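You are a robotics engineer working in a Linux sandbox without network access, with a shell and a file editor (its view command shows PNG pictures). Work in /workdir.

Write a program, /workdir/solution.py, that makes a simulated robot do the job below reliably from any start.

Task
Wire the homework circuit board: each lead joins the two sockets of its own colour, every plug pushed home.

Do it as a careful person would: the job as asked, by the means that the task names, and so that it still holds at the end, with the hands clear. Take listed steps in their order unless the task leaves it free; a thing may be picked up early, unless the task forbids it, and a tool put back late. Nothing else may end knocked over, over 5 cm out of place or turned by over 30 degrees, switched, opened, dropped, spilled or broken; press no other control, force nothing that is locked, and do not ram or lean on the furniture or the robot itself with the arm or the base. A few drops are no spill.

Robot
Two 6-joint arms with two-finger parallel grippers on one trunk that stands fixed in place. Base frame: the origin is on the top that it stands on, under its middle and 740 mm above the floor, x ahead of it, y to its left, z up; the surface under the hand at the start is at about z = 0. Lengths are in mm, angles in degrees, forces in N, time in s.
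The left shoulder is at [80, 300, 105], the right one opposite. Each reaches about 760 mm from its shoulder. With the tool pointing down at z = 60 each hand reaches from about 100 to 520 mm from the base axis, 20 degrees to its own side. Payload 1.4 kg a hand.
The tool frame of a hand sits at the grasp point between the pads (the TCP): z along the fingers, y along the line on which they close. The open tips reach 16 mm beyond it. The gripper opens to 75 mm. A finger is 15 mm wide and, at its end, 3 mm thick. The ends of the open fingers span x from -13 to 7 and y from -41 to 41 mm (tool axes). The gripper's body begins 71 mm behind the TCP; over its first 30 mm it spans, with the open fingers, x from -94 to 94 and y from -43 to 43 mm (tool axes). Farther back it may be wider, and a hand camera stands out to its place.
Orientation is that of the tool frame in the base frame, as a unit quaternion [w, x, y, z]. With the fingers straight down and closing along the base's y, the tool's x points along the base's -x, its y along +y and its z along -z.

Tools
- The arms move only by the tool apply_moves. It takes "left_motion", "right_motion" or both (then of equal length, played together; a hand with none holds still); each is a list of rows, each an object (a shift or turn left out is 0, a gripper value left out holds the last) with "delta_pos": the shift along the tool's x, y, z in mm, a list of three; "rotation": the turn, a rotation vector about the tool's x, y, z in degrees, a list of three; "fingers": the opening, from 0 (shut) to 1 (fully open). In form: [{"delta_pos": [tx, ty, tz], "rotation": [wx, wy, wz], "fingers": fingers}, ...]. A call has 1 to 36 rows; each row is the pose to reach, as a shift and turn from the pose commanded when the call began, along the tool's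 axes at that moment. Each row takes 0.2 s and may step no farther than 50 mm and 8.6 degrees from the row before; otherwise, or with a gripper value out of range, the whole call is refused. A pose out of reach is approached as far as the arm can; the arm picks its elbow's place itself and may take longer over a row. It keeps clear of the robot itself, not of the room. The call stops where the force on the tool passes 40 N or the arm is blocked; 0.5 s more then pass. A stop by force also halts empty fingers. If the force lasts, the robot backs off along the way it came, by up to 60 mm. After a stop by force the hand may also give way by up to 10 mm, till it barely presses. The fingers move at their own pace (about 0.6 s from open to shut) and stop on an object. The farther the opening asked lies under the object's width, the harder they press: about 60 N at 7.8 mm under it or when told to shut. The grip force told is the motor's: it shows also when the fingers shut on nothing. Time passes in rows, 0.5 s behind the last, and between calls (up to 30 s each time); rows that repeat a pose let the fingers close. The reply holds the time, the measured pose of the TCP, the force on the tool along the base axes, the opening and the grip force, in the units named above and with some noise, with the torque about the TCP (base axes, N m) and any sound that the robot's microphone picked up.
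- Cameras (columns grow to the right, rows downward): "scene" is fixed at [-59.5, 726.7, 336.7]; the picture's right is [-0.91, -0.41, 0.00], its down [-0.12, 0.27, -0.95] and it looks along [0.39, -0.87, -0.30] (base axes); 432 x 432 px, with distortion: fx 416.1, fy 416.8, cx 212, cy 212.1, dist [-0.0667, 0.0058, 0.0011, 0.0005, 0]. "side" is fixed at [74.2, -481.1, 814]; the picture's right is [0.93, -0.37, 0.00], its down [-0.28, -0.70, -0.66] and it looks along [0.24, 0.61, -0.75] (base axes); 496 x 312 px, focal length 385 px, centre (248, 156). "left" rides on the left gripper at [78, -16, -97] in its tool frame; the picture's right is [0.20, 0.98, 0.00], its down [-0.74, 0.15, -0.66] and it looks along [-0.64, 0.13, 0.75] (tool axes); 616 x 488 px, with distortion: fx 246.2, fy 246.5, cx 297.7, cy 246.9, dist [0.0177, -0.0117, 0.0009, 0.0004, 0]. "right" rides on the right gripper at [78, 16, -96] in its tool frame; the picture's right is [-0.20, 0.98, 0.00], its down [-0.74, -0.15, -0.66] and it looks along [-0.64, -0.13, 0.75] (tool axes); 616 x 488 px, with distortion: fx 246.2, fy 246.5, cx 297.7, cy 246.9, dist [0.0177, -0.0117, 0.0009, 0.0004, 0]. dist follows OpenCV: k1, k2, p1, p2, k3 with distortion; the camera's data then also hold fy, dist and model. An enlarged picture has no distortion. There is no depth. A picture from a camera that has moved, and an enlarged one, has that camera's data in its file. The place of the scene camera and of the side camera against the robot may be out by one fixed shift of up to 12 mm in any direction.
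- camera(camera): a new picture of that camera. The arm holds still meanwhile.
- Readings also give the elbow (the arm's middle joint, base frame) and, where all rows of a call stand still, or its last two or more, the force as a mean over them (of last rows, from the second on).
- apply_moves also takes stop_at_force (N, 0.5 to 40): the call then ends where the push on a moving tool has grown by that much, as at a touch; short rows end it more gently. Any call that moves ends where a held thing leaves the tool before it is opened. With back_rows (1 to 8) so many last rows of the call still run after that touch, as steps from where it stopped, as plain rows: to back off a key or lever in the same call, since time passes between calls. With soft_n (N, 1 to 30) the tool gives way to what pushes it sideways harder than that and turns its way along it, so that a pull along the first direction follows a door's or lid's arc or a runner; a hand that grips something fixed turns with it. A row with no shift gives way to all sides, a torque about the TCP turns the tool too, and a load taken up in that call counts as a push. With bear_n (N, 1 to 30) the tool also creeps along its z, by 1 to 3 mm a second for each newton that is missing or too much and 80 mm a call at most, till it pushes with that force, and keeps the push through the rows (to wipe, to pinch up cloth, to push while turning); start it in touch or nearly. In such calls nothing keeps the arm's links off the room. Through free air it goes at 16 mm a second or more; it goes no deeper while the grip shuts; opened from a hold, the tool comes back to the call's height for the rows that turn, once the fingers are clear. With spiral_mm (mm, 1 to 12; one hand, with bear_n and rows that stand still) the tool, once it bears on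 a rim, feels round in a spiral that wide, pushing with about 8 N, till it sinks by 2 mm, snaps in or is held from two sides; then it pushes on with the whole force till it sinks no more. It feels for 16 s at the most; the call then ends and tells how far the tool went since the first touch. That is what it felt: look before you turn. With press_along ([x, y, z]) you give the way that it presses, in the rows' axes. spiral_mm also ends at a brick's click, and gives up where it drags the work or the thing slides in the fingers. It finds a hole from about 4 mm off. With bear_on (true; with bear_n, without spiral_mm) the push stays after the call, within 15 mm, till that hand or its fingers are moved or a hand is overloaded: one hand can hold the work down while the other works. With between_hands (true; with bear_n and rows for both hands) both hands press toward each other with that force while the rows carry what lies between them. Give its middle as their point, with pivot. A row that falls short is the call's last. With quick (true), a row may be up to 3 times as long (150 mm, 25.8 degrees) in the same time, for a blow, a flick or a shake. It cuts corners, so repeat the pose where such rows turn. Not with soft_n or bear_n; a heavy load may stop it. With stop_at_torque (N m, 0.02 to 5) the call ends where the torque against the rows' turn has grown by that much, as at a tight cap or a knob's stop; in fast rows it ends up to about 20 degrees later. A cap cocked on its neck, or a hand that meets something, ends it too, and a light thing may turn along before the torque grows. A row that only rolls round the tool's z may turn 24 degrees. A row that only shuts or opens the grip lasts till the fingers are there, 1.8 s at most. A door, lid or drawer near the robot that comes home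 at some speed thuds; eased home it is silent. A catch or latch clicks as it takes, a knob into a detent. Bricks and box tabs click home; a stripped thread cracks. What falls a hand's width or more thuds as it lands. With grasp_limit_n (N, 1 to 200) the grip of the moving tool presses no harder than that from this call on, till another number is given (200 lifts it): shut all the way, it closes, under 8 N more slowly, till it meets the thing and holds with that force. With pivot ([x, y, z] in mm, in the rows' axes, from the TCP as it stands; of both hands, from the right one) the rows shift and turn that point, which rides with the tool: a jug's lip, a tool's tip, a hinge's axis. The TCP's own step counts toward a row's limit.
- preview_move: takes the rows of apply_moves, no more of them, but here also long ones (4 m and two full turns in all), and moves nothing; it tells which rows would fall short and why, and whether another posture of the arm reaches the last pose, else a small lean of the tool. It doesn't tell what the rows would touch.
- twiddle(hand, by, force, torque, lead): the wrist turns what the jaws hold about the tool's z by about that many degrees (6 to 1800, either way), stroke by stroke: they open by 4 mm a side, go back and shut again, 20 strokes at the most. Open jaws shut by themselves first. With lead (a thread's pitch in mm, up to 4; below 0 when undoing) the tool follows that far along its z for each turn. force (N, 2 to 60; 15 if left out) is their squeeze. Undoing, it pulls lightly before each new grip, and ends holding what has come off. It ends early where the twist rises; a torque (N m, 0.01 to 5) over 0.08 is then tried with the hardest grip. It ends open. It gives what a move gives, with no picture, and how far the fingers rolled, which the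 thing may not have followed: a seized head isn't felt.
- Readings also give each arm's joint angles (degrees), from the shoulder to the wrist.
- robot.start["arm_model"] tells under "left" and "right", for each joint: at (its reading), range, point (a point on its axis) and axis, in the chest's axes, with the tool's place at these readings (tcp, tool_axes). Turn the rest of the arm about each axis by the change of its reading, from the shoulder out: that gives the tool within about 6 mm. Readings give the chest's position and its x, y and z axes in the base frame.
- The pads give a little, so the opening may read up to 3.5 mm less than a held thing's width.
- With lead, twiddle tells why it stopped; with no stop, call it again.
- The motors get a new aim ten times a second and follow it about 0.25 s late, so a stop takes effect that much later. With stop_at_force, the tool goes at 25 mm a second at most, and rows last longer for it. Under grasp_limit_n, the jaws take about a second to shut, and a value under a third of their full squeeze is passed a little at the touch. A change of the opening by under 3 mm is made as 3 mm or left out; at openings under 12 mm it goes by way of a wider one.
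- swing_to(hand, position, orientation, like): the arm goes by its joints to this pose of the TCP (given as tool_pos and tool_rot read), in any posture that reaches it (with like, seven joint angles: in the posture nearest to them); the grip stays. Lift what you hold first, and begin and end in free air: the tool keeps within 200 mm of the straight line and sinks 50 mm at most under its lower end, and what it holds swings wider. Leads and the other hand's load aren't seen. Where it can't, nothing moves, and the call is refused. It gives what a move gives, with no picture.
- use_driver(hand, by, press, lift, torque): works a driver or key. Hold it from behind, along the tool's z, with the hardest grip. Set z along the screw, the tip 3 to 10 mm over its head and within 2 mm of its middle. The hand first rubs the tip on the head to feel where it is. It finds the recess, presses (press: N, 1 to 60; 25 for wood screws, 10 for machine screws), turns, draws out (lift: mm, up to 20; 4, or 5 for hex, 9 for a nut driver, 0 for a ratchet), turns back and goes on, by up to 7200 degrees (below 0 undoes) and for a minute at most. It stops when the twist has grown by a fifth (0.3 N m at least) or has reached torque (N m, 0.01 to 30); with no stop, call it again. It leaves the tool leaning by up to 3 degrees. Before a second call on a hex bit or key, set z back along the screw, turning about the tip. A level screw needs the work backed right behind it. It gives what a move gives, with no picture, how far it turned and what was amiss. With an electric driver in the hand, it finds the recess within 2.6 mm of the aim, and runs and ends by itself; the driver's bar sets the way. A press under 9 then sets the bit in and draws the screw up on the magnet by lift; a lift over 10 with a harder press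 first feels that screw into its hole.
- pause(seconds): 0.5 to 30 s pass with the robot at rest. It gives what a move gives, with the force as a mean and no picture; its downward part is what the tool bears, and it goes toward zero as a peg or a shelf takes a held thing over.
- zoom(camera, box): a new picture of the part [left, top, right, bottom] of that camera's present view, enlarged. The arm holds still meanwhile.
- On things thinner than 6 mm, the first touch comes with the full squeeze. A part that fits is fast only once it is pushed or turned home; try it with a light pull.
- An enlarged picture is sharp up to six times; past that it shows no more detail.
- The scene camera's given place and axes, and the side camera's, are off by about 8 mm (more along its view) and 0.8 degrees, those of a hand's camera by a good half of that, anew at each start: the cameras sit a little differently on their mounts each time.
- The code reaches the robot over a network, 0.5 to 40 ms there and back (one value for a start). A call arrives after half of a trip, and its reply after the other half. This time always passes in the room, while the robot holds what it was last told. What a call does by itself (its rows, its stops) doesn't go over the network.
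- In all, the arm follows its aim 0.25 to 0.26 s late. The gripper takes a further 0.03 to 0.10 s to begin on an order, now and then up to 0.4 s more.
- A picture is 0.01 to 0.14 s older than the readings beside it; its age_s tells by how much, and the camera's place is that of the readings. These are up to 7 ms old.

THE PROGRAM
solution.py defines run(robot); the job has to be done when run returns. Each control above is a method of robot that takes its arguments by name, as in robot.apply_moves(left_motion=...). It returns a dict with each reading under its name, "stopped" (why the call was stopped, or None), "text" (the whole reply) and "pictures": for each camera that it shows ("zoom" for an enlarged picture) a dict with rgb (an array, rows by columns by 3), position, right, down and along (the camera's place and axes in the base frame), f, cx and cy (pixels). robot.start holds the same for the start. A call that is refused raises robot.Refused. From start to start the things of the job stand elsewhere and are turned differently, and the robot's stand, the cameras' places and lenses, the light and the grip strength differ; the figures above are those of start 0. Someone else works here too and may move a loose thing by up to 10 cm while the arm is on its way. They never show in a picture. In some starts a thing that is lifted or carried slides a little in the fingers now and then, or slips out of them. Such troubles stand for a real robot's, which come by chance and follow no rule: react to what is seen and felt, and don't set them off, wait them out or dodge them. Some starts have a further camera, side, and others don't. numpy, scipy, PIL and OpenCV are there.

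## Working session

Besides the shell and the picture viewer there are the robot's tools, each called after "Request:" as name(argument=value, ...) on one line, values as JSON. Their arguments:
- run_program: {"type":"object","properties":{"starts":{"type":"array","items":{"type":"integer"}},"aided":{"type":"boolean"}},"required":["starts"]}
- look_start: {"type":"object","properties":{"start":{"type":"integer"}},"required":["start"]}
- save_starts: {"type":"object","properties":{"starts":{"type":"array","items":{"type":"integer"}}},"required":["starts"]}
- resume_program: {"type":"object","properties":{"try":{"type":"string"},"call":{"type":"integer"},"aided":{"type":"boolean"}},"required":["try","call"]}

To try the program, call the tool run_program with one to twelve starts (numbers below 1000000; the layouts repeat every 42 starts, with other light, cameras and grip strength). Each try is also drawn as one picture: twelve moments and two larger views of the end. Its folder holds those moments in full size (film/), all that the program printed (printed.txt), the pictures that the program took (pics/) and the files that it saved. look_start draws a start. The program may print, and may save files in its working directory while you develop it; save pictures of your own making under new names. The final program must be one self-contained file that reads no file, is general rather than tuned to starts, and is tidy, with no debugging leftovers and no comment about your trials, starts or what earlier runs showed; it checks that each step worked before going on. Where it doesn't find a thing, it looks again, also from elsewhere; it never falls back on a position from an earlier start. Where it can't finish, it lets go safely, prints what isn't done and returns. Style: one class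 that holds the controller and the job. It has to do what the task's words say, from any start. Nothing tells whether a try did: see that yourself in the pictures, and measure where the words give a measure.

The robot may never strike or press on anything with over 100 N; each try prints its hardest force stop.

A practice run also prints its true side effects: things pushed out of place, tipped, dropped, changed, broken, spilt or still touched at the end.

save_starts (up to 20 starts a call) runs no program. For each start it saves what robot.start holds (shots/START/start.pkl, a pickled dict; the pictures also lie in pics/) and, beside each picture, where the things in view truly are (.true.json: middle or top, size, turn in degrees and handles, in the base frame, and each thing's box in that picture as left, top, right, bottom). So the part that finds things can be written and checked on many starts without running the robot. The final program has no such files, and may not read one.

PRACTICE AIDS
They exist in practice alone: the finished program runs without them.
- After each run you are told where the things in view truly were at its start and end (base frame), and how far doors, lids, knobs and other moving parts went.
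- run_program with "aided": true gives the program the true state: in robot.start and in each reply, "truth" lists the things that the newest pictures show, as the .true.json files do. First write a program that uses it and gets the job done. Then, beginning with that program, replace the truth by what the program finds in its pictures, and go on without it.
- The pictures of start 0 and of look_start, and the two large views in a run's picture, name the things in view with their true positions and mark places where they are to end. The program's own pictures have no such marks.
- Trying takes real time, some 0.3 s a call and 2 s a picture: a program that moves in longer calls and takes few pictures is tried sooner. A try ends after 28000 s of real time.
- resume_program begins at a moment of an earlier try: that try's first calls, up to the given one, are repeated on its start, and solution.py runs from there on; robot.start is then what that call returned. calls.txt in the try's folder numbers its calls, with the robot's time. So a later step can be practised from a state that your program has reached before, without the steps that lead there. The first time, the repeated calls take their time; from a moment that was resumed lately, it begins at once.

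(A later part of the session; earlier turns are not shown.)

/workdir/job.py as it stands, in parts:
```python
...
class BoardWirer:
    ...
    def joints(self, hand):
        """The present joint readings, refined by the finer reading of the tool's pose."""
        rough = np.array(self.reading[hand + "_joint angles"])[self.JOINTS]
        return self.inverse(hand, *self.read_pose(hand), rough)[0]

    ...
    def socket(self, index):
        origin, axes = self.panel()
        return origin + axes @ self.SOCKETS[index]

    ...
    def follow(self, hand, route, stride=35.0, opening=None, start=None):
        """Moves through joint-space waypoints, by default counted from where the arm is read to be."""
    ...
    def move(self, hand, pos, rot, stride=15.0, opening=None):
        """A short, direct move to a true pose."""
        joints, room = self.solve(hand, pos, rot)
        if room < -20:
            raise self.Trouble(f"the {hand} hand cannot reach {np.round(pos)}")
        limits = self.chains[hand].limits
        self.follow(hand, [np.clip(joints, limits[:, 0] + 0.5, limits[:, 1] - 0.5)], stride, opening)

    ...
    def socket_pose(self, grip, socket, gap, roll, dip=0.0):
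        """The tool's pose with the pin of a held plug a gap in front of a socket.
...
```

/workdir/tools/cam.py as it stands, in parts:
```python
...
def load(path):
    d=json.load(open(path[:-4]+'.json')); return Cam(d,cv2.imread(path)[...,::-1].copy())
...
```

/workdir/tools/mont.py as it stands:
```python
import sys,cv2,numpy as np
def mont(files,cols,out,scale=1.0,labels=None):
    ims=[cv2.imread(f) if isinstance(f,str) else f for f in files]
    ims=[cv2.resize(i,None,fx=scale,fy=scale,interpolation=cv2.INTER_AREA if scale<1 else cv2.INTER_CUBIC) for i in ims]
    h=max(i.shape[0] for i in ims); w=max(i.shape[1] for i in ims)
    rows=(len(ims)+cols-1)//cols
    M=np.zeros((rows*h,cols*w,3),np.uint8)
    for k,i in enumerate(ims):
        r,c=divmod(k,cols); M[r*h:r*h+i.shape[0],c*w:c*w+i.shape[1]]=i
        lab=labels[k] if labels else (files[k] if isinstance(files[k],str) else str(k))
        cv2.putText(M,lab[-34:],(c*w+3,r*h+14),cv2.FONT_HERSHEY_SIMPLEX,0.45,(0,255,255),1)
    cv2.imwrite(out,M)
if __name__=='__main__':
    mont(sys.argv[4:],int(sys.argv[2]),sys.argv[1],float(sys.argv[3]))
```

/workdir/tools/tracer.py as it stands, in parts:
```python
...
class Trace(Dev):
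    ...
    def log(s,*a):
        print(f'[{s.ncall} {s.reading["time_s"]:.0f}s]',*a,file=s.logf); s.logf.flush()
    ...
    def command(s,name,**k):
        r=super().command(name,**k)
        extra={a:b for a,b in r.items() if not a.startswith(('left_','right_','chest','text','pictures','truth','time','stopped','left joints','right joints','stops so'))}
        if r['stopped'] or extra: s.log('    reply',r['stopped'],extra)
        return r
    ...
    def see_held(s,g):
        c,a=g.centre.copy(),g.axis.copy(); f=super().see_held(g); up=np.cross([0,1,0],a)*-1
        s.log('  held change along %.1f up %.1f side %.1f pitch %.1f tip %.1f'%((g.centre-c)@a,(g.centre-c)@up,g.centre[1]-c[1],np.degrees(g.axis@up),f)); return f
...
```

```bash
cd /workdir && cat src/50_plugs.py; cat tools/tracer.py; cat tools/offline.py; cat /tmp/h.py
```

```text
    # ------------------------------------------------------------------ seeing plugs

    def hidden(self, view, board=True):
        """The pixels taken up by the hand's own fingers, and by the board and the other arm."""
        pos, rot = view.tool
        pad = self.FINGER_OUTLINE[:5]
        root = np.array([(6, 0, -10.5), (6, 7.2, -10.5), (-29.2, 0, -14), (-29.2, 8, -14), (6, 0, -52), (6, 26, -52),
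                         (-60, 0, -45), (-60, 45, -45)])
        solids = [pos + ((part + (0, view.opening / 2, 0)) * (1, side, 1)) @ rot.T
                  for part in (pad, root) for side in (-1, 1)]
        solids.append(pos + self.corners((-95, -80, -71), (0, 80, -56)) @ rot.T)
        if board:
            origin, axes = self.panel()
            boxes = [((0, -171, -44), (100, 171, 37))] + self.FITTINGS + self.plug_boxes()
            solids += [origin + self.corners(low, high) @ axes.T for low, high in boxes]
            other = self.other(view.hand)
            solids += [centre + self.corners([-radius] * 3, [radius] * 3)
                       for centre, radius in zip(*self.arm_balls(other, self.joints(other)))]
        mask = np.zeros(view.rgb.shape[:2], np.uint8)
        for solid in solids:
            local = (np.linspace(solid[:, None], solid, 8).reshape(-1, 3) - view.origin) @ view.axes
            local = local[local[:, 2] > 0.3 * np.linalg.norm(local, axis=1)]
            if len(local) > 2:
                cv2.fillConvexPoly(mask, cv2.convexHull(np.int32(self.pixels(view, local))), 1)
        return cv2.dilate(mask, np.ones((int(view.lens[0, 0] / 60),) * 2, np.uint8)) > 0

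    @staticmethod
    def corners(low, high):
        return np.array(np.meshgrid(*zip(low, high)), float).reshape(3, -1).T

    def paint(self, view, distance, board=True):
        """Gives a view maps of how much each pixel looks like each lead (0 to 1), and of what is hidden."""
        scale = view.lens[0, 0] / distance
        log = cv2.GaussianBlur(view.log, (0, 0), 0.5 + 0.12 * scale)
        tint, hidden, window = self.tint(log)[..., :2], self.hidden(view, board), (int(26 * scale) | 1,) * 2
        dark = cv2.morphologyEx(np.where(hidden, 0, log[..., 0]), cv2.MORPH_CLOSE, np.ones(window)) - log[..., 0]
        pale = ~hidden & (np.abs(tint - (0.1, -0.2)) < 0.3).all(-1) & (dark < 0.4)
        weight = pale.astype(np.float32)[..., None] + np.zeros(2, np.float32)
        usual = np.median(tint[pale], axis=0) if pale.any() else np.zeros(2, np.float32)
        ground = (cv2.blur(tint * weight, window) + 0.05 * usual) / (cv2.blur(weight, window) + 0.05)
        red, blue = np.moveaxis(tint - ground, -1, 0)
        maps = {"yellow": (-blue - 0.18) / 0.5, "red": (red - 0.3) / 0.55, "blue": (blue - red - 0.4) / 0.8}
        maps = {name: np.clip(level, 0, 1) for name, level in maps.items()}
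        # Black plastic is greyer than a shadow on the table, as well as darker.
        black = np.minimum((dark + 4 * np.minimum(blue - red, 0.25) - 0.55) / 0.9, (dark - 0.15) / 0.4)
        coloured = cv2.dilate(sum(maps.values()), np.ones((2 * int(1 + 0.3 * scale) + 1,) * 2))
        maps["black"] = np.clip(black, 0, 1) * np.clip(1.3 - 3 * coloured, 0, 1)
        glint = cv2.getStructuringElement(cv2.MORPH_ELLIPSE, (int(3.5 * scale) | 1,) * 2)
        view.maps = {name: cv2.morphologyEx(level, cv2.MORPH_CLOSE, glint) for name, level in maps.items()}
        view.smooth = log
        view.hidden, view.pale = hidden.astype(np.float32), pale.astype(np.float32)
        return view

    def silhouette(self, centre, axis, eye):
        """Points on the outline of barrels as seen from the eye, and the outward directions there."""
        side = self.unit(np.cross(axis, eye - centre))[..., None, :]
        axis, centre = axis[..., None, :], centre[..., None, :]
        near = np.cross(side, axis)
        along = np.linspace(-12, 12, 9)[:, None]
        points = [centre + along * axis + sign * self.RADIUS * side for sign in (-1, 1)]
        normals = [sign * side + 0 * along for sign in (-1, 1)]
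        for end, angles in ((self.FRONT, np.linspace(-60, 60, 7)), (self.REAR, [-66, -54, -42, 42, 54, 66])):
            angles = np.radians(angles)[:, None]
            sight = self.unit(eye - centre - end * axis)
            facing = (sight * axis).sum(-1, keepdims=True) * np.sign(end)
            bulge = -near * np.where(facing > 0, 1, -1)
            points.append(centre + end * axis + (self.RADIUS - 0.3) * (np.sin(angles) * side + np.cos(angles) * bulge))
            normals.append(self.unit(np.sin(angles) * np.abs(facing) * side
                                     + np.cos(angles) * np.sign(end) * np.cross(sight, side)))
        return np.concatenate(points, -2), np.concatenate(normals, -2)

    def level(self, view, colour, points):
        """How much the view shows a colour at these points, and whether it can tell."""
        pixels = self.project(view, points)
        return self.sample(view.maps[colour], pixels), self.inside(view, pixels) & (self.sample(view.hidden, pixels) < 0.5)

    def plug_score(self, view, colour, centre, axis):
        """How well plugs at these poses match the view: outline, filling, and a cord at the rear alone."""
        outline = self.outline_score(view, colour, centre, axis)
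        side = self.unit(np.cross(axis, view.origin - centre))
        ends = []
        for sign in (-1, 1):
            strip = centre[..., None, None, :] + (sign * np.array([18, 21, 25, 30, 36, 42])[:, None, None] * axis[..., None, None, :]
                                                  + np.arange(-3, 4, 1.5)[:, None] * side[..., None, None, :])
            level, seen = self.level(view, colour, strip)
            ends.append(np.where(seen, level, 0.4).max(-1).mean(-1))
        return outline + 0.3 * (ends[0] - ends[1]), ends[0] - ends[1]

    def fit_plug(self, view, colour, place, spread, reaches=(4.0, 2.5, 1.5)):
        """Fits a barrel's outline. Place gives its centre and axis from parameters whose spread is known."""
        change, prior = np.zeros(len(spread)), np.diag(np.array(spread, float) ** -2)
        for reach in reaches:
            points, normals = self.silhouette(*place(change), view.origin)
            offsets = np.linspace(-reach - 0.8, reach + 0.8, 2 * int(5 * reach) + 9)
            levels, seen = self.level(view, colour, points[:, None] + offsets[:, None] * normals[:, None])
            drop = (levels[:, :-8] - levels[:, 8:]) * seen[:, :-8] * seen[:, 8:]
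            drop *= 1 - 0.3 * np.abs(offsets[4:-4]) / reach
            close = np.abs(np.arange(drop.shape[1]) - drop.argmax(1)[:, None]) <= 6
            weights = np.maximum(drop - 0.6 * drop.max(1, keepdims=True), 0) * close + 1e-9
            sights = self.unit(points + (weights @ offsets[4:-4] / weights.sum(1))[:, None] * normals - view.origin)
            across = self.unit(normals - sights * (normals * sights).sum(1, keepdims=True))
            found = drop.max(1) > 0.2
            for step in range(3):
                miss, jac = self.jacobian(lambda c: ((self.silhouette(*place(c), view.origin)[0] - view.origin)
                                                     * across).sum(1), change)
                weights = 4 * found / (1 + (miss / max(0.6, reach / (1 + step))) ** 2) ** 2
                information = jac.T @ (jac * weights[:, None]) + prior
                change -= np.linalg.solve(information, jac.T @ (weights * miss) + prior @ change)
        centre, axis = place(change)
        return SimpleNamespace(colour=colour, centre=centre, axis=axis, change=change, cov=np.linalg.inv(information),
                               support=(found & (np.abs(miss) < 0.9)).mean(), visible=seen[:, seen.shape[1] // 2].mean())

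    def fit_lying(self, view, colour, centre, axis):
        """Fits a plug that lies on the table, or on a cord, near this pose."""
        heading, start = self.bearing(axis), np.r_[centre[:2], self.RADIUS]

        def place(change):
            return start + change[:3], self.unit(self.towards(heading + change[3]) + self.UP * np.radians(change[4]))

        return self.fit_plug(view, colour, place, (10, 10, 0.7, 20, 1.5))

    def spot_plugs(self, view, colours=None):
        """All plugs that lie on the table in a view."""
        found = []
        unfit = (self.unit(view.origin - self.table_grid)[..., 2] < 0.33) | (self.foot_distance(self.table_grid) < 12)
        for colour in colours or view.maps:
            level, seen = self.level(view, colour, self.table_grid + (0, 0, self.RADIUS))
            depth = cv2.distanceTransform(np.uint8(seen & (level > 0.4)), cv2.DIST_L2, 5) * self.CELL
            depth[unfit] = 0
            for _ in range(8):
                cell = np.unravel_index(depth.argmax(), depth.shape)
                if depth[cell] < 4.0:
                    break
                seed = self.table_grid[cell] + (0, 0, self.RADIUS)
                axes = self.towards(np.arange(0.0, 360, 10))[:, None, None]
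                centres = seed + np.arange(-12, 13, 2)[:, None, None] * axes + np.arange(-3, 4, 1.5)[:, None] * np.cross(self.UP, axes)
                axes = np.broadcast_to(axes, centres.shape)
                best = np.unravel_index(self.plug_score(view, colour, centres, axes)[0].argmax(), centres.shape[:-1])
                plug = self.fit_lying(view, colour, centres[best], axes[best])
                plug.score, plug.lead = self.plug_score(view, colour, plug.centre, plug.axis)
                ring = self.project(view, plug.centre + 24 * self.towards(np.arange(0.0, 360, 15)))
                good = (plug.score > 0.5 and plug.support > max(0.45, 0.6 * plug.visible)
                        and self.sample(view.pale + 0.5 * view.hidden, ring).mean() > 0.3)
                depth[np.linalg.norm(self.table_grid[..., :2] - seed[:2], axis=-1) < 7] = 0
                if good and all(self.segment_distance(plug.centre, other, -14, 14) > 9 for other in found):
                    depth[self.segment_distance(self.table_grid + (0, 0, self.RADIUS), plug, -18, 18) < 8] = 0
                    plug.range = np.linalg.norm(plug.centre - view.origin) ** 2 / view.origin[2] / view.lens[0, 0]
                    found.append(plug)
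        return found

    def tip(self, plug):
        return plug.centre + self.TIP * plug.axis

    @staticmethod
    def segment_distance(points, plug, rear, front):
        """Distance from points to a stretch of a plug's axis."""
        along = np.clip((points - plug.centre) @ plug.axis, rear, front)
        return np.linalg.norm(points - plug.centre - along[..., None] * plug.axis, axis=-1)

"""verbose subclass for practice runs (not part of the final program)"""
import sys,time,traceback,pickle; sys.path.insert(0,'/workdir/tools')
from dev import *
class Trace(Dev):
    limit=None; troubles=0; patience=99
    def __init__(s,robot):
        s.logf=open('trace.txt','w'); s.t0=time.time(); s.saved=[]; super().__init__(robot)
    def log(s,*a):
        print(f'[{s.ncall} {s.reading["time_s"]:.0f}s]',*a,file=s.logf); s.logf.flush()
    def st(s,h):
        r=s.reading; p,R=s.pose(h); return f'pos {p} w {r[h+"_width"]} F {r[h+"_ft_force"]} T {r[h+"_ft_torque"]}'
    def tp(s,colour,near):
        c=[(np.linalg.norm(b-near),b,s.bearing(d),t) for a,b,d,t in s.true_plugs() if a==colour]
        if not c: return ''
        c=min(c,key=lambda x:x[0]); return f'true {c[1]} {c[2]:.0f} tilt {c[3]}'
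    def command(s,name,**k):
        r=super().command(name,**k)
        extra={a:b for a,b in r.items() if not a.startswith(('left_','right_','chest','text','pictures','truth','time','stopped','left joints','right joints','stops so'))}
        if r['stopped'] or extra: s.log('    reply',r['stopped'],extra)
        return r
    def snap(s,hand,box=None):
        v=super().snap(hand,box); v.n=s.ncall
        s.saved.append(dict(n=s.ncall,hand=hand,joints=v.joints,opening=v.opening,state=s.state.copy(),seated=set(s.seated),other=s.joints(s.other(hand)),
                            held=s.held and (s.held.colour,s.held.centre.copy(),s.held.axis.copy()),truth=s.true_plugs(),board=s.true_panel()))
        return v
    def note_table(s,view):
        f=super().note_table(view); s.log('survey',view.hand,view.tool[0].round(),' '.join(f'{p.colour}({p.centre[0]:.0f},{p.centre[1]:.0f},{s.bearing(p.axis):.0f}|{p.score:.2f})' for p in f)); return f
    def inspect(s,hand,hint,reach=55.):
        p=super().inspect(hand,hint,reach)
        s.log('  inspect',hint.colour,hint.centre[:2].round(),'->',p and f'{p.centre} {s.bearing(p.axis):.0f} score {p.score:.2f} lead {p.lead:.2f} sup {p.support:.2f}',s.tp(hint.colour,hint.centre)); return p
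    def plan(s,plugs):
        g=super().plan(plugs)
        s.log('PLAN',g.plug.colour,g.plug.centre[:2].round(),g.hand,'flip',g.flip,'tilt',g.tilt,'ahead %.1f'%g.ahead,'open',g.opening,'cost %.1f'%g.cost,'land',g.landing and (g.landing[0].round(),round(s.bearing(g.landing[1][:,1])-90+g.flip))); return g
    def fit_lying(s,view,colour,centre,axis):
        f=super().fit_lying(view,colour,centre,axis)
        if sys._getframe(1).f_code.co_name=='pick': s.log('  low look',f.centre,'%.0f'%s.bearing(f.axis),'sup %.2f'%f.support)
        return f
    def touch_down(s,hand,pos,rot):
        super().touch_down(hand,pos,rot); s.log('  touch',hand,'off',s.pose(hand)[0]-pos,'F',s.reading[hand+'_ft_force'])
    def pick(s,g):
        super().pick(g); s.log('  picked w',s.width(g.hand),s.reading[g.hand+'_finger_force'],'held',s.held.centre)
    def see_held(s,g):
        c,a=g.centre.copy(),g.axis.copy(); f=super().see_held(g); up=np.cross([0,1,0],a)*-1
        s.log('  held change along %.1f up %.1f side %.1f pitch %.1f tip %.1f'%((g.centre-c)@a,(g.centre-c)@up,g.centre[1]-c[1],np.degrees(g.axis@up),f)); return f
    def bring_to_socket(s):
        p=super().bring_to_socket(); s.log('  push',p.index,'roll',p.roll,'holder',p.spot,'hd %.0f'%(s.bearing(p.rot[:,1])-90),'tilt %.0f'%np.degrees(np.arccos(-p.rot[2,2])),'force %.0f'%p.force,'cost %.1f'%p.cost); return p
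    def hold_board(s,p):
        super().hold_board(p); o,A=s.panel(); P,R=s.pose(p.holder)
        s.log('  holding',(P+R@s.FINGER_OUTLINE[2]-o)@A,'F',s.reading[p.holder+'_ft_force'],'turn',s.turn_vector(R@p.rot.T))
    def locate_socket(s,hand,index):
        before=s.socket(index); k=super().locate_socket(hand,index); s.log('  socket moved',k-before,'vs filtered',k-s.socket(index)); return k
    def depth(s,grip,socket):
        P,R=s.pose(grip.hand); A=s.panel()[1]
        s.log('    tip',(P+R@s.tip(grip)-socket)@A,'axis',np.degrees((R@grip.axis)@A)[1:],'F',s.reading[grip.hand+'_ft_force'],'T',s.reading[grip.hand+'_ft_torque'],'dq',s.aims[grip.hand]-s.joints(grip.hand),'lag %.0f'%np.linalg.norm(s.lag(grip.hand)))
        return super().depth(grip,socket)
    def push_home(s,socket):
        ok=super().push_home(socket); s.depth(s.held,socket); s.log('   pushed',ok); return ok
    def standoff(s,view,fit,index):
        g=super().standoff(view,fit,index); tp=s.true_panel(); t=''
        if tp is not None:
            A=s.turn([0,0,tp[1]]); so=tp[0]+A@s.SOCKETS[index]
            c=[(b-so)@A for a,b,d,_ in s.true_plugs() if a==s.SOCKET_COLOURS[index]]
            if c: t=f'true gap {-min(c,key=np.linalg.norm)[0]-14:.1f} board {tp[0]} {tp[1]}'
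        s.log('CHECK',index,'gap',g if g is None else round(g,1),'fit',fit and fit.support,t); return g
    def wire(s,colour):
        if s.limit is not None and len(s.seated)>=s.limit or s.troubles>=s.patience: raise KeyboardInterrupt
        try: return super().wire(colour)
        except s.Trouble as t: s.log('TROUBLE',t); s.troubles+=1; raise
    def go(s):
        try: s.run()
        except KeyboardInterrupt: pass
        except Exception: traceback.print_exc(file=sys.stdout); traceback.print_exc(file=s.logf)
        print('seated',sorted(s.seated),'calls',s.ncall,'real %.0f s'%(time.time()-s.t0)); s.logf.close(); pickle.dump(s.saved,open('views.pkl','wb'))
"""replay saved pictures as views"""
import sys,glob,json,pickle,cv2,numpy as np
sys.path.insert(0,'/workdir'); sys.path.insert(0,'/workdir/tools')
from types import SimpleNamespace
from job import BoardWirer
np.set_printoptions(precision=1,suppress=True,linewidth=170)
def wirer(start=0,cls=BoardWirer):
    st=pickle.load(open(f'/workdir/shots/{start}/start.pkl','rb'))
    return cls(SimpleNamespace(start=st))
def loadview(w,path,hand=None,opening=75.):
    d=json.load(open(path[:-4]+'.json')); hand=hand or ('left' if 'left' in path else 'right')
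    place,axes=w.told_pose(d); rot=axes@w.mounts[hand][1].T; pos=place-rot@w.mounts[hand][0]
    v=SimpleNamespace(hand=hand,rgb=cv2.imread(path)[...,::-1].copy(),opening=opening,joints=w.inverse(hand,pos,rot)[0],
        lens=np.array([[d['f'],0,d['cx']],[0,d.get('fy',d['f']),d['cy']],[0,0,1.]]),dist=np.array(d.get('dist',np.zeros(5)),float),path=path)
    v.log=np.log(v.rgb.astype(np.float32)+8)
    return w.place_view(v)

def replay(run):
    """the views of a traced run, in order: gives (wirer, list of (record, path))"""
    start=int(run.split('start')[-1]); w=wirer(0)
    try: w=wirer(start)
    except Exception: pass
    recs=pickle.load(open(f'/workdir/runs/{run}/views.pkl','rb'))
    files=sorted((f for f in glob.glob(f'/workdir/runs/{run}/pics/*.png') if not f.split('/')[-1].startswith('000_')),key=lambda f:int(f.split('/')[-1].split('_')[0]))
    return w,{r['n']:(r,f) for r,f in zip(recs,files)}
def restore(w,rec,path):
    w.state=rec['state'].copy(); w.seated=set(rec['seated']); w.board_known=True
    v=loadview(w,path,rec['hand'],rec['opening']); v.joints=rec['joints']; w.place_view(v)
    w.joints=lambda h,rec=rec: rec['joints'] if h==rec['hand'] else rec['other']
    return v
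def draw(w,v,im,c,a,col):
    P,_=w.silhouette(c,a,v.origin)
    for u in w.project(v,P): cv2.circle(im,(int(round(u[0])),int(round(u[1]))),2,col,-1)
    u=w.project(v,c+30*a); cv2.drawMarker(im,(int(u[0]),int(u[1])),col,cv2.MARKER_CROSS,12,1)
import sys; sys.path.insert(0,'/workdir/tools')
from offline import *
from mont import mont
ims=[]
for run in sys.argv[1:]:
  w,V=replay(run); last=None
  for n,(rec,p) in V.items():
    if not(rec['held'] and 'zoom' in p): continue
    v=restore(w,rec,p); P,R=v.tool; col,c,a=rec['held']; w.paint(v,np.linalg.norm(P+R@c-v.origin),False)
    w.pose=lambda h:v.tool; w.close_look=lambda *a,**k:v
    g=SimpleNamespace(hand=rec['hand'],colour=col,centre=c.copy(),axis=a.copy(),measured=False); w.see_held(g); c,a=g.centre,g.axis
    im=np.uint8(255*(v.rgb[...,::-1]/255.)**0.7).copy(); up=np.cross(a,[0,1,0]); t=np.linspace(0,2*np.pi,24,endpoint=False)[:,None]
    for e in (-14,14):
        for u in w.project(v,P+(c+e*a+6*(np.cos(t)*up+np.sin(t)*np.array([0,1,0])))@R.T): cv2.circle(im,(int(round(u[0])),int(round(u[1]))),1,(0,255,0),-1)
    ims.append(im[100:380,190:430]); cv2.putText(ims[-1],f'{run[:3]} {n}',(3,275),0,.5,(0,255,255),1)
mont(ims[:18],6,'viz/m.png',1.0)
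```

```bash
cd /workdir && cat runs/015_start0/trace.txt | cut -c1-230 | head -90; python3 /tmp/h.py 015_start0; ls runs/015_start0/pics | tail -40 | tr '\n' ' '
```

```text
[36 53s] survey left [331. 183. 149.] yellow(234,228,91|1.26) blue(263,211,92|1.10) blue(305,212,92|0.99) black(379,213,89|1.11) black(338,213,89|1.16)
[37 53s]   inspect black [338. 213.] -> [338.3 214.1   5.9] 89 score 1.19 lead 0.95 sup 0.90 true [345.8 208.    6. ] 87 tilt 90
[38 53s]   inspect black [379. 213.] -> [379.  213.4   5.7] 89 score 1.20 lead 0.95 sup 0.90 true [385.8 206.    6. ] 87 tilt 90
[38 53s] PLAN black [338. 214.] right flip 0.0 tilt 35.0 ahead 11.2 open 25.0 cost 0.0 land None
[42 66s]   inspect black [338. 214.] -> [337.8 214.4   6.3] 89 score 1.08 lead 0.50 sup 0.90 true [345.8 208.    6. ] 87 tilt 90
[44 67s]   low look [339.6 216.7   6.1] 90 sup 0.90
[46 69s]   touch right off [-1.2 -0.   2.8] F [-2.6, -3.2, 0.3]
[48 72s]   picked w 10.9 59.9 held [ 1.3 -0.  12. ]
[50 77s]   held change along 2.6 up 0.3 side -0.0 pitch 6.6 tip 4.5
[51 77s]   socket moved [ 0.3 -1.  -0. ] vs filtered [-0.  -0.  -0.1]
[51 77s]   push 3 roll 15.0 holder [ 15. 123.  36.] hd -60 tilt 52 force 32 cost 3.0
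[54 83s]   touch left off [ 2.6 -1.1  4.1] F [-1.4, -0.1, -0.4]
[56 88s]   holding [ 19.3 130.   25.7] F [0.0, -0.6, 28.1] turn [2.6 0.2 0.7]
[58 89s]   held change along 0.0 up 0.0 side 0.0 pitch 0.0 tip 0.0
[60 90s]   socket moved [ 0.9  2.  -0.4] vs filtered [ 0.   0.1 -0.4]
[63 94s]     tip [ 1.1 -0.4 -4.4] axis [ 0.8 -1.6] F [-1.9, 0.4, 0.7] T [-0.04, -0.04, -0.05] dq [-0.3  0.2 -0.4 -1.5  0.7  0.2] lag 9
[64 95s]     tip [ 2.6  0.1 -4.9] axis [ 1.  -1.6] F [-9.5, -6.8, -2.8] T [0.1, 0.05, 0.14] dq [-1.1 -0.4 -0.1 -6.2  3.3  0.5] lag 36
[66 97s]     tip [ -0.2  -1.2 -12. ] axis [ 2.1 -2.5] F [2.6, 4.5, 0.3] T [-0.07, -0.02, 0.01] dq [ 0.1 -0.2  0.  -0.2  0.1  0.5] lag 2
[68 98s]   held change along 0.0 up 0.0 side 0.0 pitch 0.0 tip 0.0
[70 99s]   socket moved [-0.8  1.7 -0.1] vs filtered [-0.   0.1 -0.1]
[73 103s]     tip [ 2.3  1.1 -5. ] axis [ 0.6 -1.3] F [-9.0, -8.6, -2.2] T [0.06, -0.06, -0.01] dq [-0.4  0.1 -0.4 -0.9  0.5 -0. ] lag 8
[74 104s]     tip [ 3.9  0.8 -4.5] axis [ 0.6 -1.4] F [-9.1, -4.8, -1.0] T [0.0, -0.02, -0.05] dq [-1.2 -0.6  0.3 -6.2  3.   0.1] lag 35
[75 105s]     tip [ 1.9  1.6 -6.7] axis [ 0.8 -2.1] F [-4.5, -3.8, -1.1] T [0.06, 0.04, 0.02] dq [-0.1 -0.7  1.2 -1.3  0.2  0.1] lag 2
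[77 107s]   held change along 0.0 up 0.0 side 0.0 pitch 0.0 tip 0.0
[79 108s]   socket moved [0.6 0.8 0.4] vs filtered [0.1 0.1 0.4]
[82 111s]     tip [ 2.3  0.1 -2.8] axis [ 0.4 -1.2] F [-2.7, -1.9, 0.1] T [0.06, -0.07, -0.02] dq [-0.4  0.1 -0.  -1.5  0.1 -0.1] lag 8
[83 112s]     tip [ 3.8  0.4 -3. ] axis [ 0.3 -1.2] F [-10.1, -4.3, 0.0] T [-0.08, 0.03, -0.03] dq [-1.2 -0.2 -0.2 -5.9  2.8 -0.1] lag 34
[84 114s]     tip [ 1.3  0.7 -1.3] axis [ 0.6 -1.6] F [-3.3, -1.3, -0.3] T [-0.02, 0.04, 0.05] dq [-0.1 -0.   0.2 -0.6  0.2  0.1] lag 2
[86 115s]   held change along 0.0 up 0.0 side 0.0 pitch 0.0 tip 0.0
[88 116s]   socket moved [0.3 0.5 0.2] vs filtered [0.  0.  0.2]
[91 120s]     tip [ 2.4  0.6 -4.1] axis [ 0.2 -1.3] F [-8.9, -6.2, -1.3] T [0.01, -0.1, -0.07] dq [-0.3  0.3 -0.7 -0.8  0.5 -0.5] lag 8
[92 121s]     tip [ 3.8  0.6 -5.1] axis [ 0.6 -1.4] F [-11.6, -6.1, -1.4] T [-0.06, 0.02, -0.02] dq [-1.1 -0.3 -0.4 -5.6  3.2  0.1] lag 35
[93 122s]     tip [ 1.5  1.3 -8.1] axis [ 0.9 -1.8] F [-5.3, -4.1, -0.5] T [0.02, -0.05, 0.0] dq [-0.1 -0.1  0.2 -0.5  0.2  0.1] lag 2
[95 123s]   held change along 0.0 up 0.0 side 0.0 pitch 0.0 tip 0.0
[97 125s]   socket moved [0.4 0.2 0.1] vs filtered [0.  0.  0.1]
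[100 129s]     tip [ 1.8  1.2 -4.9] axis [ 0.7 -1.4] F [-4.8, -3.3, -1.3] T [0.02, -0.1, -0.06] dq [-0.5 -0.3  0.4 -1.8  0.3  0.1] lag 8
[101 130s]     tip [ 3.5  1.1 -5.2] axis [ 0.8 -1.3] F [-10.1, -5.0, -0.5] T [0.03, -0.03, -0.04] dq [-1.2 -0.4 -0.3 -5.7  3.1  0.2] lag 35
[102 131s]     tip [ 1.6  3.9 -7.1] axis [ 1.3 -1.8] F [7.0, 7.5, 1.7] T [-0.07, 0.06, 0.05] dq [-0.  -0.3  0.3 -0.4  0.5  0.3] lag 2
[104 132s]   held change along 0.0 up 0.0 side 0.0 pitch 0.0 tip 0.0
[106 133s]   socket moved [ 0.7 -0.3 -0.1] vs filtered [ 0.1 -0.  -0.1]
[109 137s]     tip [ 1.7  1.  -4.5] axis [ 0.7 -1.8] F [-4.9, -2.7, -0.5] T [0.01, -0.07, -0.02] dq [-0.2 -0.  -0.  -1.4  1.1 -0.1] lag 8
[110 138s]     tip [ 3.2  1.1 -4.7] axis [ 0.8 -1.7] F [-10.4, -5.0, -1.2] T [0.01, -0.03, -0.03] dq [-1.1 -0.7  0.6 -6.6  3.3  0.2] lag 35
[111 140s]     tip [ 1.1  0.2 -7.1] axis [ 1.3 -2.4] F [6.2, 6.5, 0.9] T [0.0, 0.08, 0.03] dq [-0.1 -0.5  0.8 -0.8  0.4  0.3] lag 3
[113 141s]   held change along 0.0 up 0.0 side 0.0 pitch 0.0 tip 0.0
[115 142s]   socket moved [-0.1  0.3  0.4] vs filtered [0.  0.  0.4]
[118 146s]     tip [ 1.9  0.6 -2.6] axis [ 0.3 -1.6] F [-4.0, -1.7, 0.4] T [0.05, -0.06, -0.05] dq [-0.3  0.3 -0.2 -1.4  0.8 -0.5] lag 8
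[119 147s]     tip [ 3.4  0.3 -2.1] axis [ 0.5 -1.2] F [-4.9, 0.1, 0.7] T [-0.07, -0.01, -0.04] dq [-1.1  0.2 -0.7 -5.5  3.1 -0. ] lag 34
[120 148s]     tip [0.9 1.  1.7] axis [ 0.9 -1.6] F [2.6, 4.6, 0.9] T [-0.03, 0.06, 0.03] dq [-0.1 -0.1  0.3 -0.7  0.2  0.2] lag 3
[122 149s]   held change along 0.0 up 0.0 side 0.0 pitch 0.0 tip 0.0
[124 150s]   socket moved [-0.3  0.4 -0. ] vs filtered [ 0.  0. -0.]
[127 154s]     tip [ 2.1  1.3 -5.1] axis [ 0.7 -1.4] F [-4.7, -1.9, -0.3] T [0.03, -0.07, 0.01] dq [-0.4 -0.2  0.3 -1.6  0.4  0.1] lag 8
[128 155s]     tip [ 3.8  1.1 -4.8] axis [ 0.7 -1.2] F [-1.9, 3.3, 2.9] T [-0.1, 0.1, 0.0] dq [-1.3 -0.4 -0.1 -5.8  2.8  0.2] lag 35
[129 156s]     tip [  1.6   0.9 -12.5] axis [ 1.  -2.1] F [-9.3, -8.5, -2.9] T [0.06, -0.09, -0.05] dq [ 0.  -0.6  0.6 -0.9  0.5  0.1] lag 4
[130 158s] TROUBLE the black plug did not go into its socket
[138 175s]   touch right off [ 2.5 -2.8  4.3] F [-0.6, -1.3, 0.2]
[142 180s] survey right [260.  14. 153.] yellow(194,232,92|1.16) yellow(236,232,91|1.18) red(313,-91,-144|0.99) red(290,-56,-145|1.08) blue(307,213,90|0.75) blue(265,221,107|0.74) black(358,185,63|0.91) black(258,9,-4|0.55)
[143 180s]   inspect black [258.   9.] -> [259.5   8.6   5.6] -3 score 0.67 lead 0.39 sup 0.90 true [253.    4.2   8. ] -3 tilt 95
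[143 180s] PLAN black [260.   9.] right flip 0.0 tilt 35.0 ahead 11.2 open 25.0 cost 0.4 land None
[145 185s]   inspect black [260.   9.] -> [265.4   9.    5.6] -4 score 0.75 lead 0.25 sup 0.77 true [253.    4.2   8. ] -3 tilt 95
[147 187s]   low look [262.9   9.    6.1] -11 sup 0.61
[149 189s]   touch right off [ 1.7 -0.8  4.7] F [-1.3, -2.2, 1.3]
[151 191s]   picked w 10.9 59.7 held [6.5 0.  8.3]
[151 191s] TROUBLE the black plug cannot be pushed in as it is held
[155 200s]   touch right off [0.2 1.1 0.1] F [0.7, 0.8, 1.2]
072_zoom.json 072_zoom.png 074_right.json 074_right.png 083_zoom.json 083_zoom.png 085_right.json 085_right.png 094_zoom.json 094_zoom.png 096_right.json 096_right.png 104_zoom.json 104_zoom.png 106_right.json 106_right.png 114_zoom.json 114_zoom.png 116_right.json 116_right.png 124_zoom.json 124_zoom.png 127_right.json 127_right.png 135_zoom.json 135_zoom.png 137_right.json 137_right.png 145_zoom.json 145_zoom.png 147_right.json 147_right.png 168_right.json 168_right.png 169_zoom.json 169_zoom.png 171_zoom.json 171_zoom.png 174_zoom.json 174_zoom.png 
```

```bash
cd /workdir && cat runs/014_start0/trace.txt | cut -c1-230 | head -70; cat tools/dev.py
```

```text
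[36 56s] survey left [331. 185. 149.] yellow(234,229,91|1.26) blue(264,212,93|1.10) blue(305,213,93|0.98) black(379,214,89|1.11) black(338,214,89|1.16)
[37 56s]   inspect black [338. 214.] -> [338.4 215.3   5.9] 89 score 1.18 lead 0.93 sup 0.94 true [345.8 208.    6. ] 87 tilt 90
[38 56s]   inspect black [379. 214.] -> [378.9 214.8   5.7] 90 score 1.20 lead 0.95 sup 0.90 true [385.8 206.    6. ] 87 tilt 90
[38 56s] PLAN black [338. 215.] right flip 0.0 tilt 35.0 ahead 10.2 open 25.0 cost 0.0 land None
[42 69s]   inspect black [338. 215.] -> [336.4 217.    6. ] 89 score 1.11 lead 0.61 sup 0.97 true [345.8 208.    6. ] 87 tilt 90
[44 70s]   low look [338.6 217.4   5.9] 90 sup 0.90
[46 72s]   touch right off [-1.1  0.7  1.9] F [-1.8, -1.9, -0.2]
[48 75s]   picked w 10.5 60.0 held [-1.7 -0.  14.1]
[50 80s]   held change [ -5.4  -3.3 -13.6   0.2  -0. ] sup 0.29 vis 0.39
[51 80s]   socket moved [-0.5 -0.4 -0.5] vs filtered [-0.1  0.  -0.5]
[53 83s]   held change [-2.9 -1.2 -7.9 -0.  -0.1] sup 0.32 vis 0.77
[54 83s]   socket moved [-0.5  0.8  0.2] vs filtered [-0.   0.1  0.3]
[54 83s]   push 3 roll 15.0 holder [ 15. 123.  36.] hd -60 tilt 52 force 32 cost 3.0
[57 89s]   touch left off [1.5 0.8 4.6] F [2.2, 0.2, 0.8]
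[59 93s]   holding [ 16.3 132.   25.8] F [-0.6, 0.1, 27.1] turn [2.1 1.2 0.7]
[61 95s]   socket moved [ 0.6  2.5 -0.8] vs filtered [ 0.1  0.1 -0.7]
[63 96s]   socket moved [ 2.1 -1.8 -1.4] vs filtered [ 0.1 -0.2 -1.3]
[65 115s]     reply None {'the right tool went since the first touch': [2.6, -1.5, 3.7]}
[67 117s]     reply None {'right hand out of reach, approached as far as the arm can': "row 1 (row 1: the arm can't take that pose from this posture; short by 3.0 mm and 2.0 degrees)"}
[67 117s]     tip [  0.1   4.4 -10.1] axis [  7.3 -21.5] F [-5.2, 5.4, 9.3] T [-0.18, -0.1, -0.46] dq [-0.  -5.4 11.6 -7.9  1.2  0. ] lag 5
[70 119s]   socket moved [ 1.7  0.1 -0.1] vs filtered [ 0.1  0.  -0.2]
[72 121s]   socket moved [-0.4 -0.2 -0.4] vs filtered [-0.  -0.  -0.4]
[74 133s]     reply None {'the right tool went since the first touch': [6.7, 1.8, -0.5], 'heard': 'snap'}
[75 134s]     tip [15.6 -0.2 -3.1] axis [-0.2 -2.4] F [-21.6, -10.8, 5.8] T [0.22, -0.5, -0.31] dq [ 0.1 -2.9  7.2 -8.   0.1  1.1] lag 1
[75 134s]     tip [15.6 -0.2 -3.1] axis [-0.2 -2.4] F [-21.6, -10.8, 5.8] T [0.22, -0.5, -0.31] dq [ 0.1 -2.9  7.2 -8.   0.1  1.1] lag 1
[76 136s]     tip [20.5 -1.8 -4. ] axis [-0.3 -4.1] F [-30.0, -15.1, 2.1] T [0.34, -0.28, -0.18] dq [ -2.2  -3.8   6.4 -16.7   4.5   1.1] lag 59
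[77 137s]     tip [25.3 -2.8 -3.1] axis [-0.1 -3.4] F [-23.1, -4.4, 4.2] T [-0.09, 0.22, 0.03] dq [ -2.8  -4.1   5.9 -19.6   6.5   1.9] lag 81
[78 138s]     tip [32.3 -4.  -2.7] axis [ 0.  -2.1] F [-23.1, -4.0, 5.3] T [-0.17, 0.51, 0.22] dq [ -3.4  -4.3   4.9 -21.4   8.2   3. ] lag 102
[79 140s]     tip [28.  -2.1 -4.7] axis [ 1.7 -5.7] F [-10.8, 2.8, 4.7] T [0.0, -0.29, -0.04] dq [ -0.2  -4.3  10.2 -10.3   0.7   1.7] lag 4
[91 162s] CHECK 3 gap -0.9 fit 194 true gap -0.0 board [484.1 106.6  44. ] 12.0
[94 166s] survey left [340. 176. 148.] yellow(234,230,91|1.28) blue(264,213,93|1.11) blue(305,214,92|0.99) black(379,213,81|1.10)
[95 166s]   inspect black [379. 213.] -> [379.5 214.1   5.8] 82 score 1.20 lead 0.92 sup 0.87 true [386.2 204.1   6. ] 79 tilt 90
[95 166s] PLAN black [379. 214.] right flip 0.0 tilt 40.0 ahead 11.3 open 25.0 cost 0.3 land None
[99 178s]   inspect black [379. 214.] -> [378.8 218.    5.7] 82 score 1.03 lead 0.51 sup 0.97 true [386.2 204.1   6. ] 79 tilt 90
[101 179s]   low look [377.6 216.7   5.6] 82 sup 0.97
[103 181s]   touch right off [0.7 0.1 0.7] F [-1.2, 0.0, 1.7]
[105 183s]   picked w 10.5 59.6 held [-2.   0.  14.9]
[107 188s]   held change [ 0.4 -1.7 -0.   0.1  0.1] sup 0.16 vis 0.23
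[108 188s]   socket moved [-0.5 -0.4 -0.5] vs filtered [ 0.2  0.2 -0.5]
[108 188s]   push 7 roll 15.0 holder [20. -8. 36.] hd 15 tilt 20 force 32 cost 3.3
[111 195s]   touch left off [-1.3  1.1  5.6] F [-4.1, 3.0, -1.4]
[113 198s]   holding [15.2 -4.  26.4] F [0.4, -1.0, 27.7] turn [1.  1.6 0.1]
[115 200s]   socket moved [-0.2  1.7 -0.6] vs filtered [ 0.4  0.3 -0.6]
[117 201s]   socket moved [ 0.1  0.4 -1.1] vs filtered [ 0.5  0.3 -1.1]
[119 221s]     reply None {'the right tool went since the first touch': [3.8, 1.4, 3.7]}
[120 222s]     reply None {'right hand out of reach, approached as far as the arm can': "row 5 (row 5: the arm can't take that pose from this posture; short by 2.0 mm and 5.0 degrees)"}
[121 223s]     reply None {'right hand out of reach, approached as far as the arm can': "row 1 (row 1: the arm can't take that pose from this posture; short by 10.0 mm and 2.0 degrees)"}
[121 223s]     tip [-3.3 18.6 -3.2] axis [  5.8 -28.6] F [-10.1, 0.6, 4.3] T [-0.14, -0.21, -0.17] dq [ 0.  -0.4  0.9 -0.5  0.   0. ] lag 0
[124 227s]   socket moved [ 8.3 -0.9  0.2] vs filtered [ 0.6 -0.1  0.2]
[126 229s]   socket moved [ 0.2 -0.5  0.2] vs filtered [0.3 0.1 0.1]
[128 247s]     reply None {'the right tool went since the first touch': [4.6, 1.6, -2.8]}
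[130 249s]     reply None {'right hand out of reach, approached as far as the arm can': "row 1 (row 1: the arm can't take that pose from this posture; short by 9.0 mm and 1.0 degrees)"}
[130 249s]     tip [15.5 -1.4 38.6] axis [  2.7 -21.9] F [-9.6, -1.5, 1.0] T [0.05, 0.15, 0.08] dq [-0.2 -1.8  3.7 -2.3 -0.1  0. ] lag 1
[131 251s] TROUBLE the black plug did not find its socket
[139 267s]   touch right off [43.1  3.3 79.8] F [-0.1, 0.7, -1.7]
[144 276s] survey left [347. 177. 151.] yellow(234,229,92|1.15) blue(264,212,93|1.14) blue(305,214,93|1.01) black(491,-7,164|0.89)
[146 280s] survey left [363. -25. 100.] red(286,-58,-146|0.90) red(309,-92,-146|0.97) blue(262,213,95|0.72) blue(303,214,92|0.96)
[148 284s] survey left [198. 180. 149.] yellow(192,230,92|1.13) yellow(233,230,90|0.98) red(287,-56,-145|0.73) blue(263,213,96|0.68) blue(304,214,96|0.57) black(563,-69,-134|0.52) black(579,-66,-8|0.53)
[150 287s] survey left [227. -92. 128.] yellow(190,230,91|1.04) yellow(232,230,91|0.95) red(285,-56,-146|0.77) red(309,-90,-149|0.81) blue(262,213,87|0.52) black(79,218,-88|0.69)
[152 293s] survey left [101. 203. 152.] yellow(191,228,84|0.73) yellow(233,229,94|0.78) black(169,350,115|0.58)
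[153 293s]   inspect black [169. 350.] -> None true [479.2 118.8  45. ] 18 tilt 90
[155 297s] survey left [297. 352. 149.] blue(306,214,94|1.06)
[158 302s] survey right [ 325. -241.  151.] red(285,-53,-145|1.15) red(308,-87,-144|1.07)
[161 309s] survey left [108. 109. 149.] yellow(193,230,92|0.92) red(310,-88,-153|0.84) red(287,-55,-153|0.78)
[161 309s] TROUBLE no free way for the left hand to [ 108. -111.  125.]
"""dev helpers (not part of the final program)"""
import sys, time, pickle, traceback
import numpy as np
sys.path.insert(0,'/workdir'); sys.path.insert(0,'/workdir/tools')
np.set_printoptions(precision=1,suppress=True,linewidth=170)
from job import BoardWirer
class Dev(BoardWirer):
    def __init__(s,robot):
        s.truth={}; s.views=[]; s.ncall=0
        outer=s
        class Wrap:
            start=robot.start; Refused=robot.Refused
            def __getattr__(w,name):
                f=getattr(robot,name)
                def g(**k):
                    outer.ncall+=1
                    r=f(**k); outer.note(r); return r
                return g
        s.note(robot.start)
        super().__init__(Wrap())
    def note(s,r):
        if 'truth' in r and r['truth']:
            t=r['truth']; t=t['things'] if isinstance(t,dict) else t
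            s.last_truth=t
            for th in t:
                if 'board' in th['name']: s.truth['board']=th
    def true_panel(s):
        b=s.truth.get('board')
        if b is None: return None
        yaw=b['yaw']+90; return np.r_[b['centre'][:2],44.]+s.turn([0,0,yaw])@[-50,0,0],yaw
    def true_plugs(s):
        out=[]
        for th in getattr(s,'last_truth',[]):
            if 'banana' in th['name']:
                d=s.towards(np.array(th['yaw']+90.)); out.append((th['name'].split()[0],np.array(th['centre'])-4*d,d,th['tilt']))
        return out
    def report(s,tag=''):
        tp=s.true_panel(); sd=np.sqrt(np.diag(s.cov))
        print(f'[{s.ncall}] {tag} panel',s.state[-4:],'sd',sd[-4:],'true',tp)
        for i,h in enumerate(s.HANDS):
            b=s.state[i*18:i*18+18]; print('   ',h,'off',b[:6],'cam',b[6:9],b[9:12],'sag',b[12:15],'base',b[15:18],'| sd',sd[i*18:i*18+12])
```

View /workdir/viz/m.png

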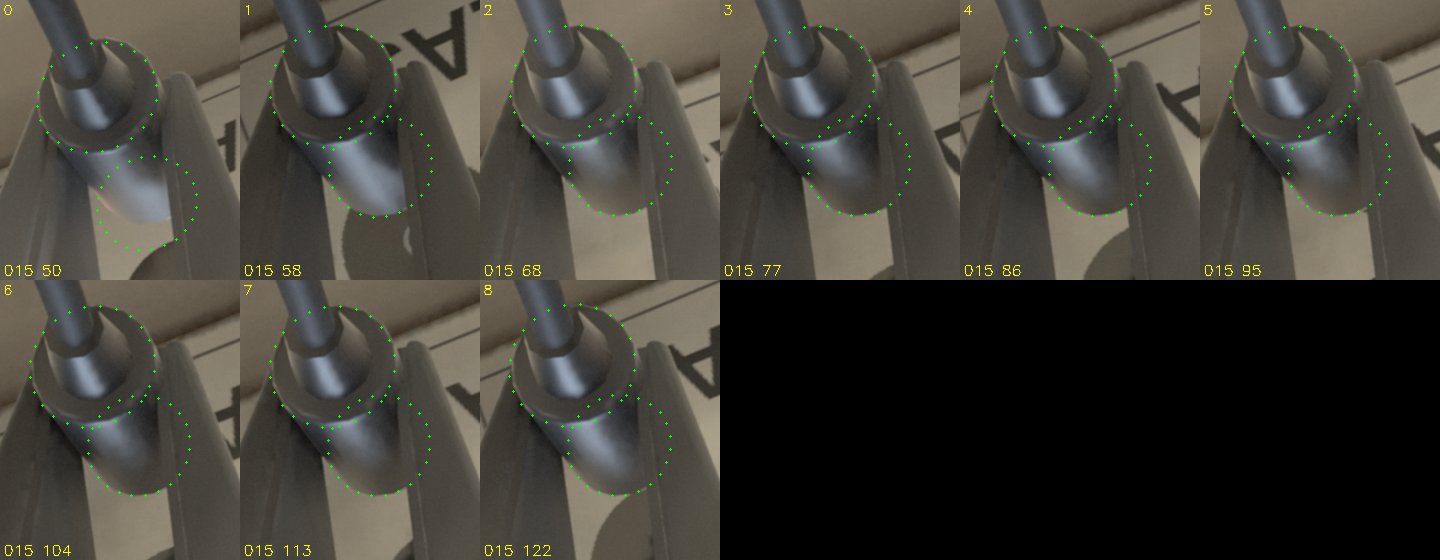

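```bash
cd /workdir && ls runs/015_start0/pics/*.png | tr '\n' ' '; ls runs/015_start0/film; head -c 1500 runs/015_start0/calls.txt; cat tools/mont.py
```

```text
runs/015_start0/pics/000_left.png runs/015_start0/pics/000_right.png runs/015_start0/pics/000_scene.png runs/015_start0/pics/000_side.png runs/015_start0/pics/008_right.png runs/015_start0/pics/011_right.png runs/015_start0/pics/013_right.png runs/015_start0/pics/016_right.png runs/015_start0/pics/018_right.png runs/015_start0/pics/020_right.png runs/015_start0/pics/023_right.png runs/015_start0/pics/027_left.png runs/015_start0/pics/029_left.png runs/015_start0/pics/032_left.png runs/015_start0/pics/034_left.png runs/015_start0/pics/037_left.png runs/015_start0/pics/039_left.png runs/015_start0/pics/041_left.png runs/015_start0/pics/044_left.png runs/015_start0/pics/045_zoom.png runs/015_start0/pics/046_zoom.png runs/015_start0/pics/052_zoom.png runs/015_start0/pics/054_zoom.png runs/015_start0/pics/062_zoom.png runs/015_start0/pics/063_right.png runs/015_start0/pics/072_zoom.png runs/015_start0/pics/074_right.png runs/015_start0/pics/083_zoom.png runs/015_start0/pics/085_right.png runs/015_start0/pics/094_zoom.png runs/015_start0/pics/096_right.png runs/015_start0/pics/104_zoom.png runs/015_start0/pics/106_right.png runs/015_start0/pics/114_zoom.png runs/015_start0/pics/116_right.png runs/015_start0/pics/124_zoom.png runs/015_start0/pics/127_right.png runs/015_start0/pics/135_zoom.png runs/015_start0/pics/137_right.png runs/015_start0/pics/145_zoom.png runs/015_start0/pics/147_right.png runs/015_start0/pics/168_right.png runs/015_start0/pics/169_zoom.png runs/015_start0/pics/171_zoom.png runs/015_start0/pics/174_zoom.png 00_0s.png
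01_21s.png
02_35s.png
03_53s.png
04_69s.png
05_83s.png
06_100s.png
07_112s.png
08_133s.png
09_158s.png
10_176s.png
11_202s.png
1 0.9 s apply_moves
2 2.1 s apply_moves
3 3.0 s apply_moves
4 4.1 s apply_moves
5 6.2 s apply_moves
6 8.9 s apply_moves
7 8.9 s camera
8 13.6 s apply_moves
9 13.6 s camera
10 17.4 s apply_moves
11 17.4 s camera
12 20.9 s apply_moves
13 20.9 s camera
14 23.3 s apply_moves
15 23.3 s camera
16 25.7 s apply_moves
17 25.7 s camera
18 28.1 s apply_moves
19 28.1 s camera
20 32.0 s apply_moves
21 35.0 s apply_moves
22 35.0 s camera
23 37.7 s apply_moves
24 37.7 s camera
25 40.1 s apply_moves
26 40.1 s camera
27 43.7 s apply_moves
28 43.7 s camera
29 46.0 s apply_moves
30 46.0 s camera
31 48.4 s apply_moves
32 48.4 s camera
33 50.8 s apply_moves
34 50.8 s camera
35 53.4 s apply_moves
36 53.4 s camera
37 53.9 s zoom
38 54.1 s zoom
39 58.6 s apply_moves
40 63.7 s apply_moves
41 65.8 s apply_moves
42 65.8 s zoom
43 67.2 s apply_moves
44 67.2 s zoom
45 68.7 s apply_moves
46 69.4 s apply_moves
47 70.5 s apply_moves
48 71.8 s apply_moves
49 76.9 s apply_moves
50 76.9 s zoom
51 77.0 s camera
52 81.2 s apply_moves
53 82.7 s apply_moves
54 83.4 s apply_moves
55 85.2 s apply_moves
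56 87.5 s apply_moves
57 88.8 s apply_moves
58 88.8 s zoom
59 89.9 s apply_moves
60 89.9 s camera
61 91.0 s apply_moves
62 91.7 s apply_moves
63 93.5 s apply_moves
64 94.8 s apply_moves
65 96.2 s apply_moves
66 96.9 s apply_moves
67 98.0 s apply_moves
68 98.0 s zoom
69 99.3 s apply_moves
70 99.3 s camera
71 100.2 s apply_moves
72 101.2 s apply_moves
73 103.1 s apply_moves
74 104.2 s apply_moves
75 105.3 s apply_moves
import sys,cv2,numpy as np
def mont(files,cols,out,scale=1.0,labels=None):
    ims=[cv2.imread(f) if isinstance(f,str) else f for f in files]
    ims=[cv2.resize(i,None,fx=scale,fy=scale,interpolation=cv2.INTER_AREA if scale<1 else cv2.INTER_CUBIC) for i in ims]
    h=max(i.shape[0] for i in ims); w=max(i.shape[1] for i in ims)
    rows=(len(ims)+cols-1)//cols
    M=np.zeros((rows*h,cols*w,3),np.uint8)
    for k,i in enumerate(ims):
        r,c=divmod(k,cols); M[r*h:r*h+i.shape[0],c*w:c*w+i.shape[1]]=i
        lab=labels[k] if labels else (files[k] if isinstance(files[k],str) else str(k))
        cv2.putText(M,lab[-34:],(c*w+3,r*h+14),cv2.FONT_HERSHEY_SIMPLEX,0.45,(0,255,255),1)
    cv2.imwrite(out,M)
if __name__=='__main__':
    mont(sys.argv[4:],int(sys.argv[2]),sys.argv[1],float(sys.argv[3]))
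```

```bash
cd /workdir && cat >> tools/tracer.py <<'EOF'

def resumed(robot,run,n,cls=None):
    """a Trace at the state that a traced run had at its picture number n"""
    start=int(run.split('start')[-1]); st=pickle.load(open(f'/workdir/shots/{start}/start.pkl','rb'))
    class R:
        start=st; Refused=robot.Refused
        def __getattr__(w,name): return getattr(robot,name)
    s=(cls or Trace)(R()); s.reading=robot.start
    rec={r['n']:r for r in pickle.load(open(f'/workdir/runs/{run}/views.pkl','rb'))}[n]
    s.state=rec['state'].copy(); s.seated=set(rec['seated']); s.board_known=True; s.cov=np.diag(np.r_[[0.1]*36,1,1,0.3,0.3]**2)
    s.aims={h:s.joints(h) for h in s.HANDS}
    from types import SimpleNamespace
    if rec['held']: s.held=SimpleNamespace(hand=rec['hand'],colour=rec['held'][0],centre=rec['held'][1],axis=rec['held'][2],measured=False,index=None)
    return s
EOF
cat > solution.py <<'EOF'
import sys; sys.path.insert(0,'/workdir/tools')
from tracer import *
def run(robot):
    s=resumed(robot,'015_start0',58); h='right'; g=s.held
    np.set_printoptions(precision=2,suppress=True,linewidth=170)
    s.see_held(g)
    s.move(h,*s.socket_pose(g,s.socket(3),45.,15.))
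    q0=s.joints(h); s.aims[h]=q0.copy(); step=np.array([.1,-.1,.1,.2,.2,.2])
    k=0
    for d in [1]*8+[-1]*16+[1]*12+[0,0]:
        k+=d; s.follow(h,[q0+k*step],start=s.aims[h]); s.log(k,s.joints(h)-q0,'lag',s.aims[h]-s.joints(h),s.reading[h+'_ft_force'])
    s.command('pause',seconds=5); s.log('pause',s.joints(h)-q0)
    for rep in range(4):
        sg=(-1)**rep
        s.follow(h,[q0+sg*10*step],start=s.aims[h]); s.log('jump',s.aims[h]-s.joints(h))
        s.follow(h,[q0],start=s.aims[h]); s.log('back',s.aims[h]-s.joints(h))
        s.follow(h,[q0+sg*(-1)**i*a*step for i,a in enumerate(np.arange(8,0.9,-0.5))]+[q0],start=s.aims[h]); s.log('dither',s.aims[h]-s.joints(h))
EOF
```

```text
(no output)
```

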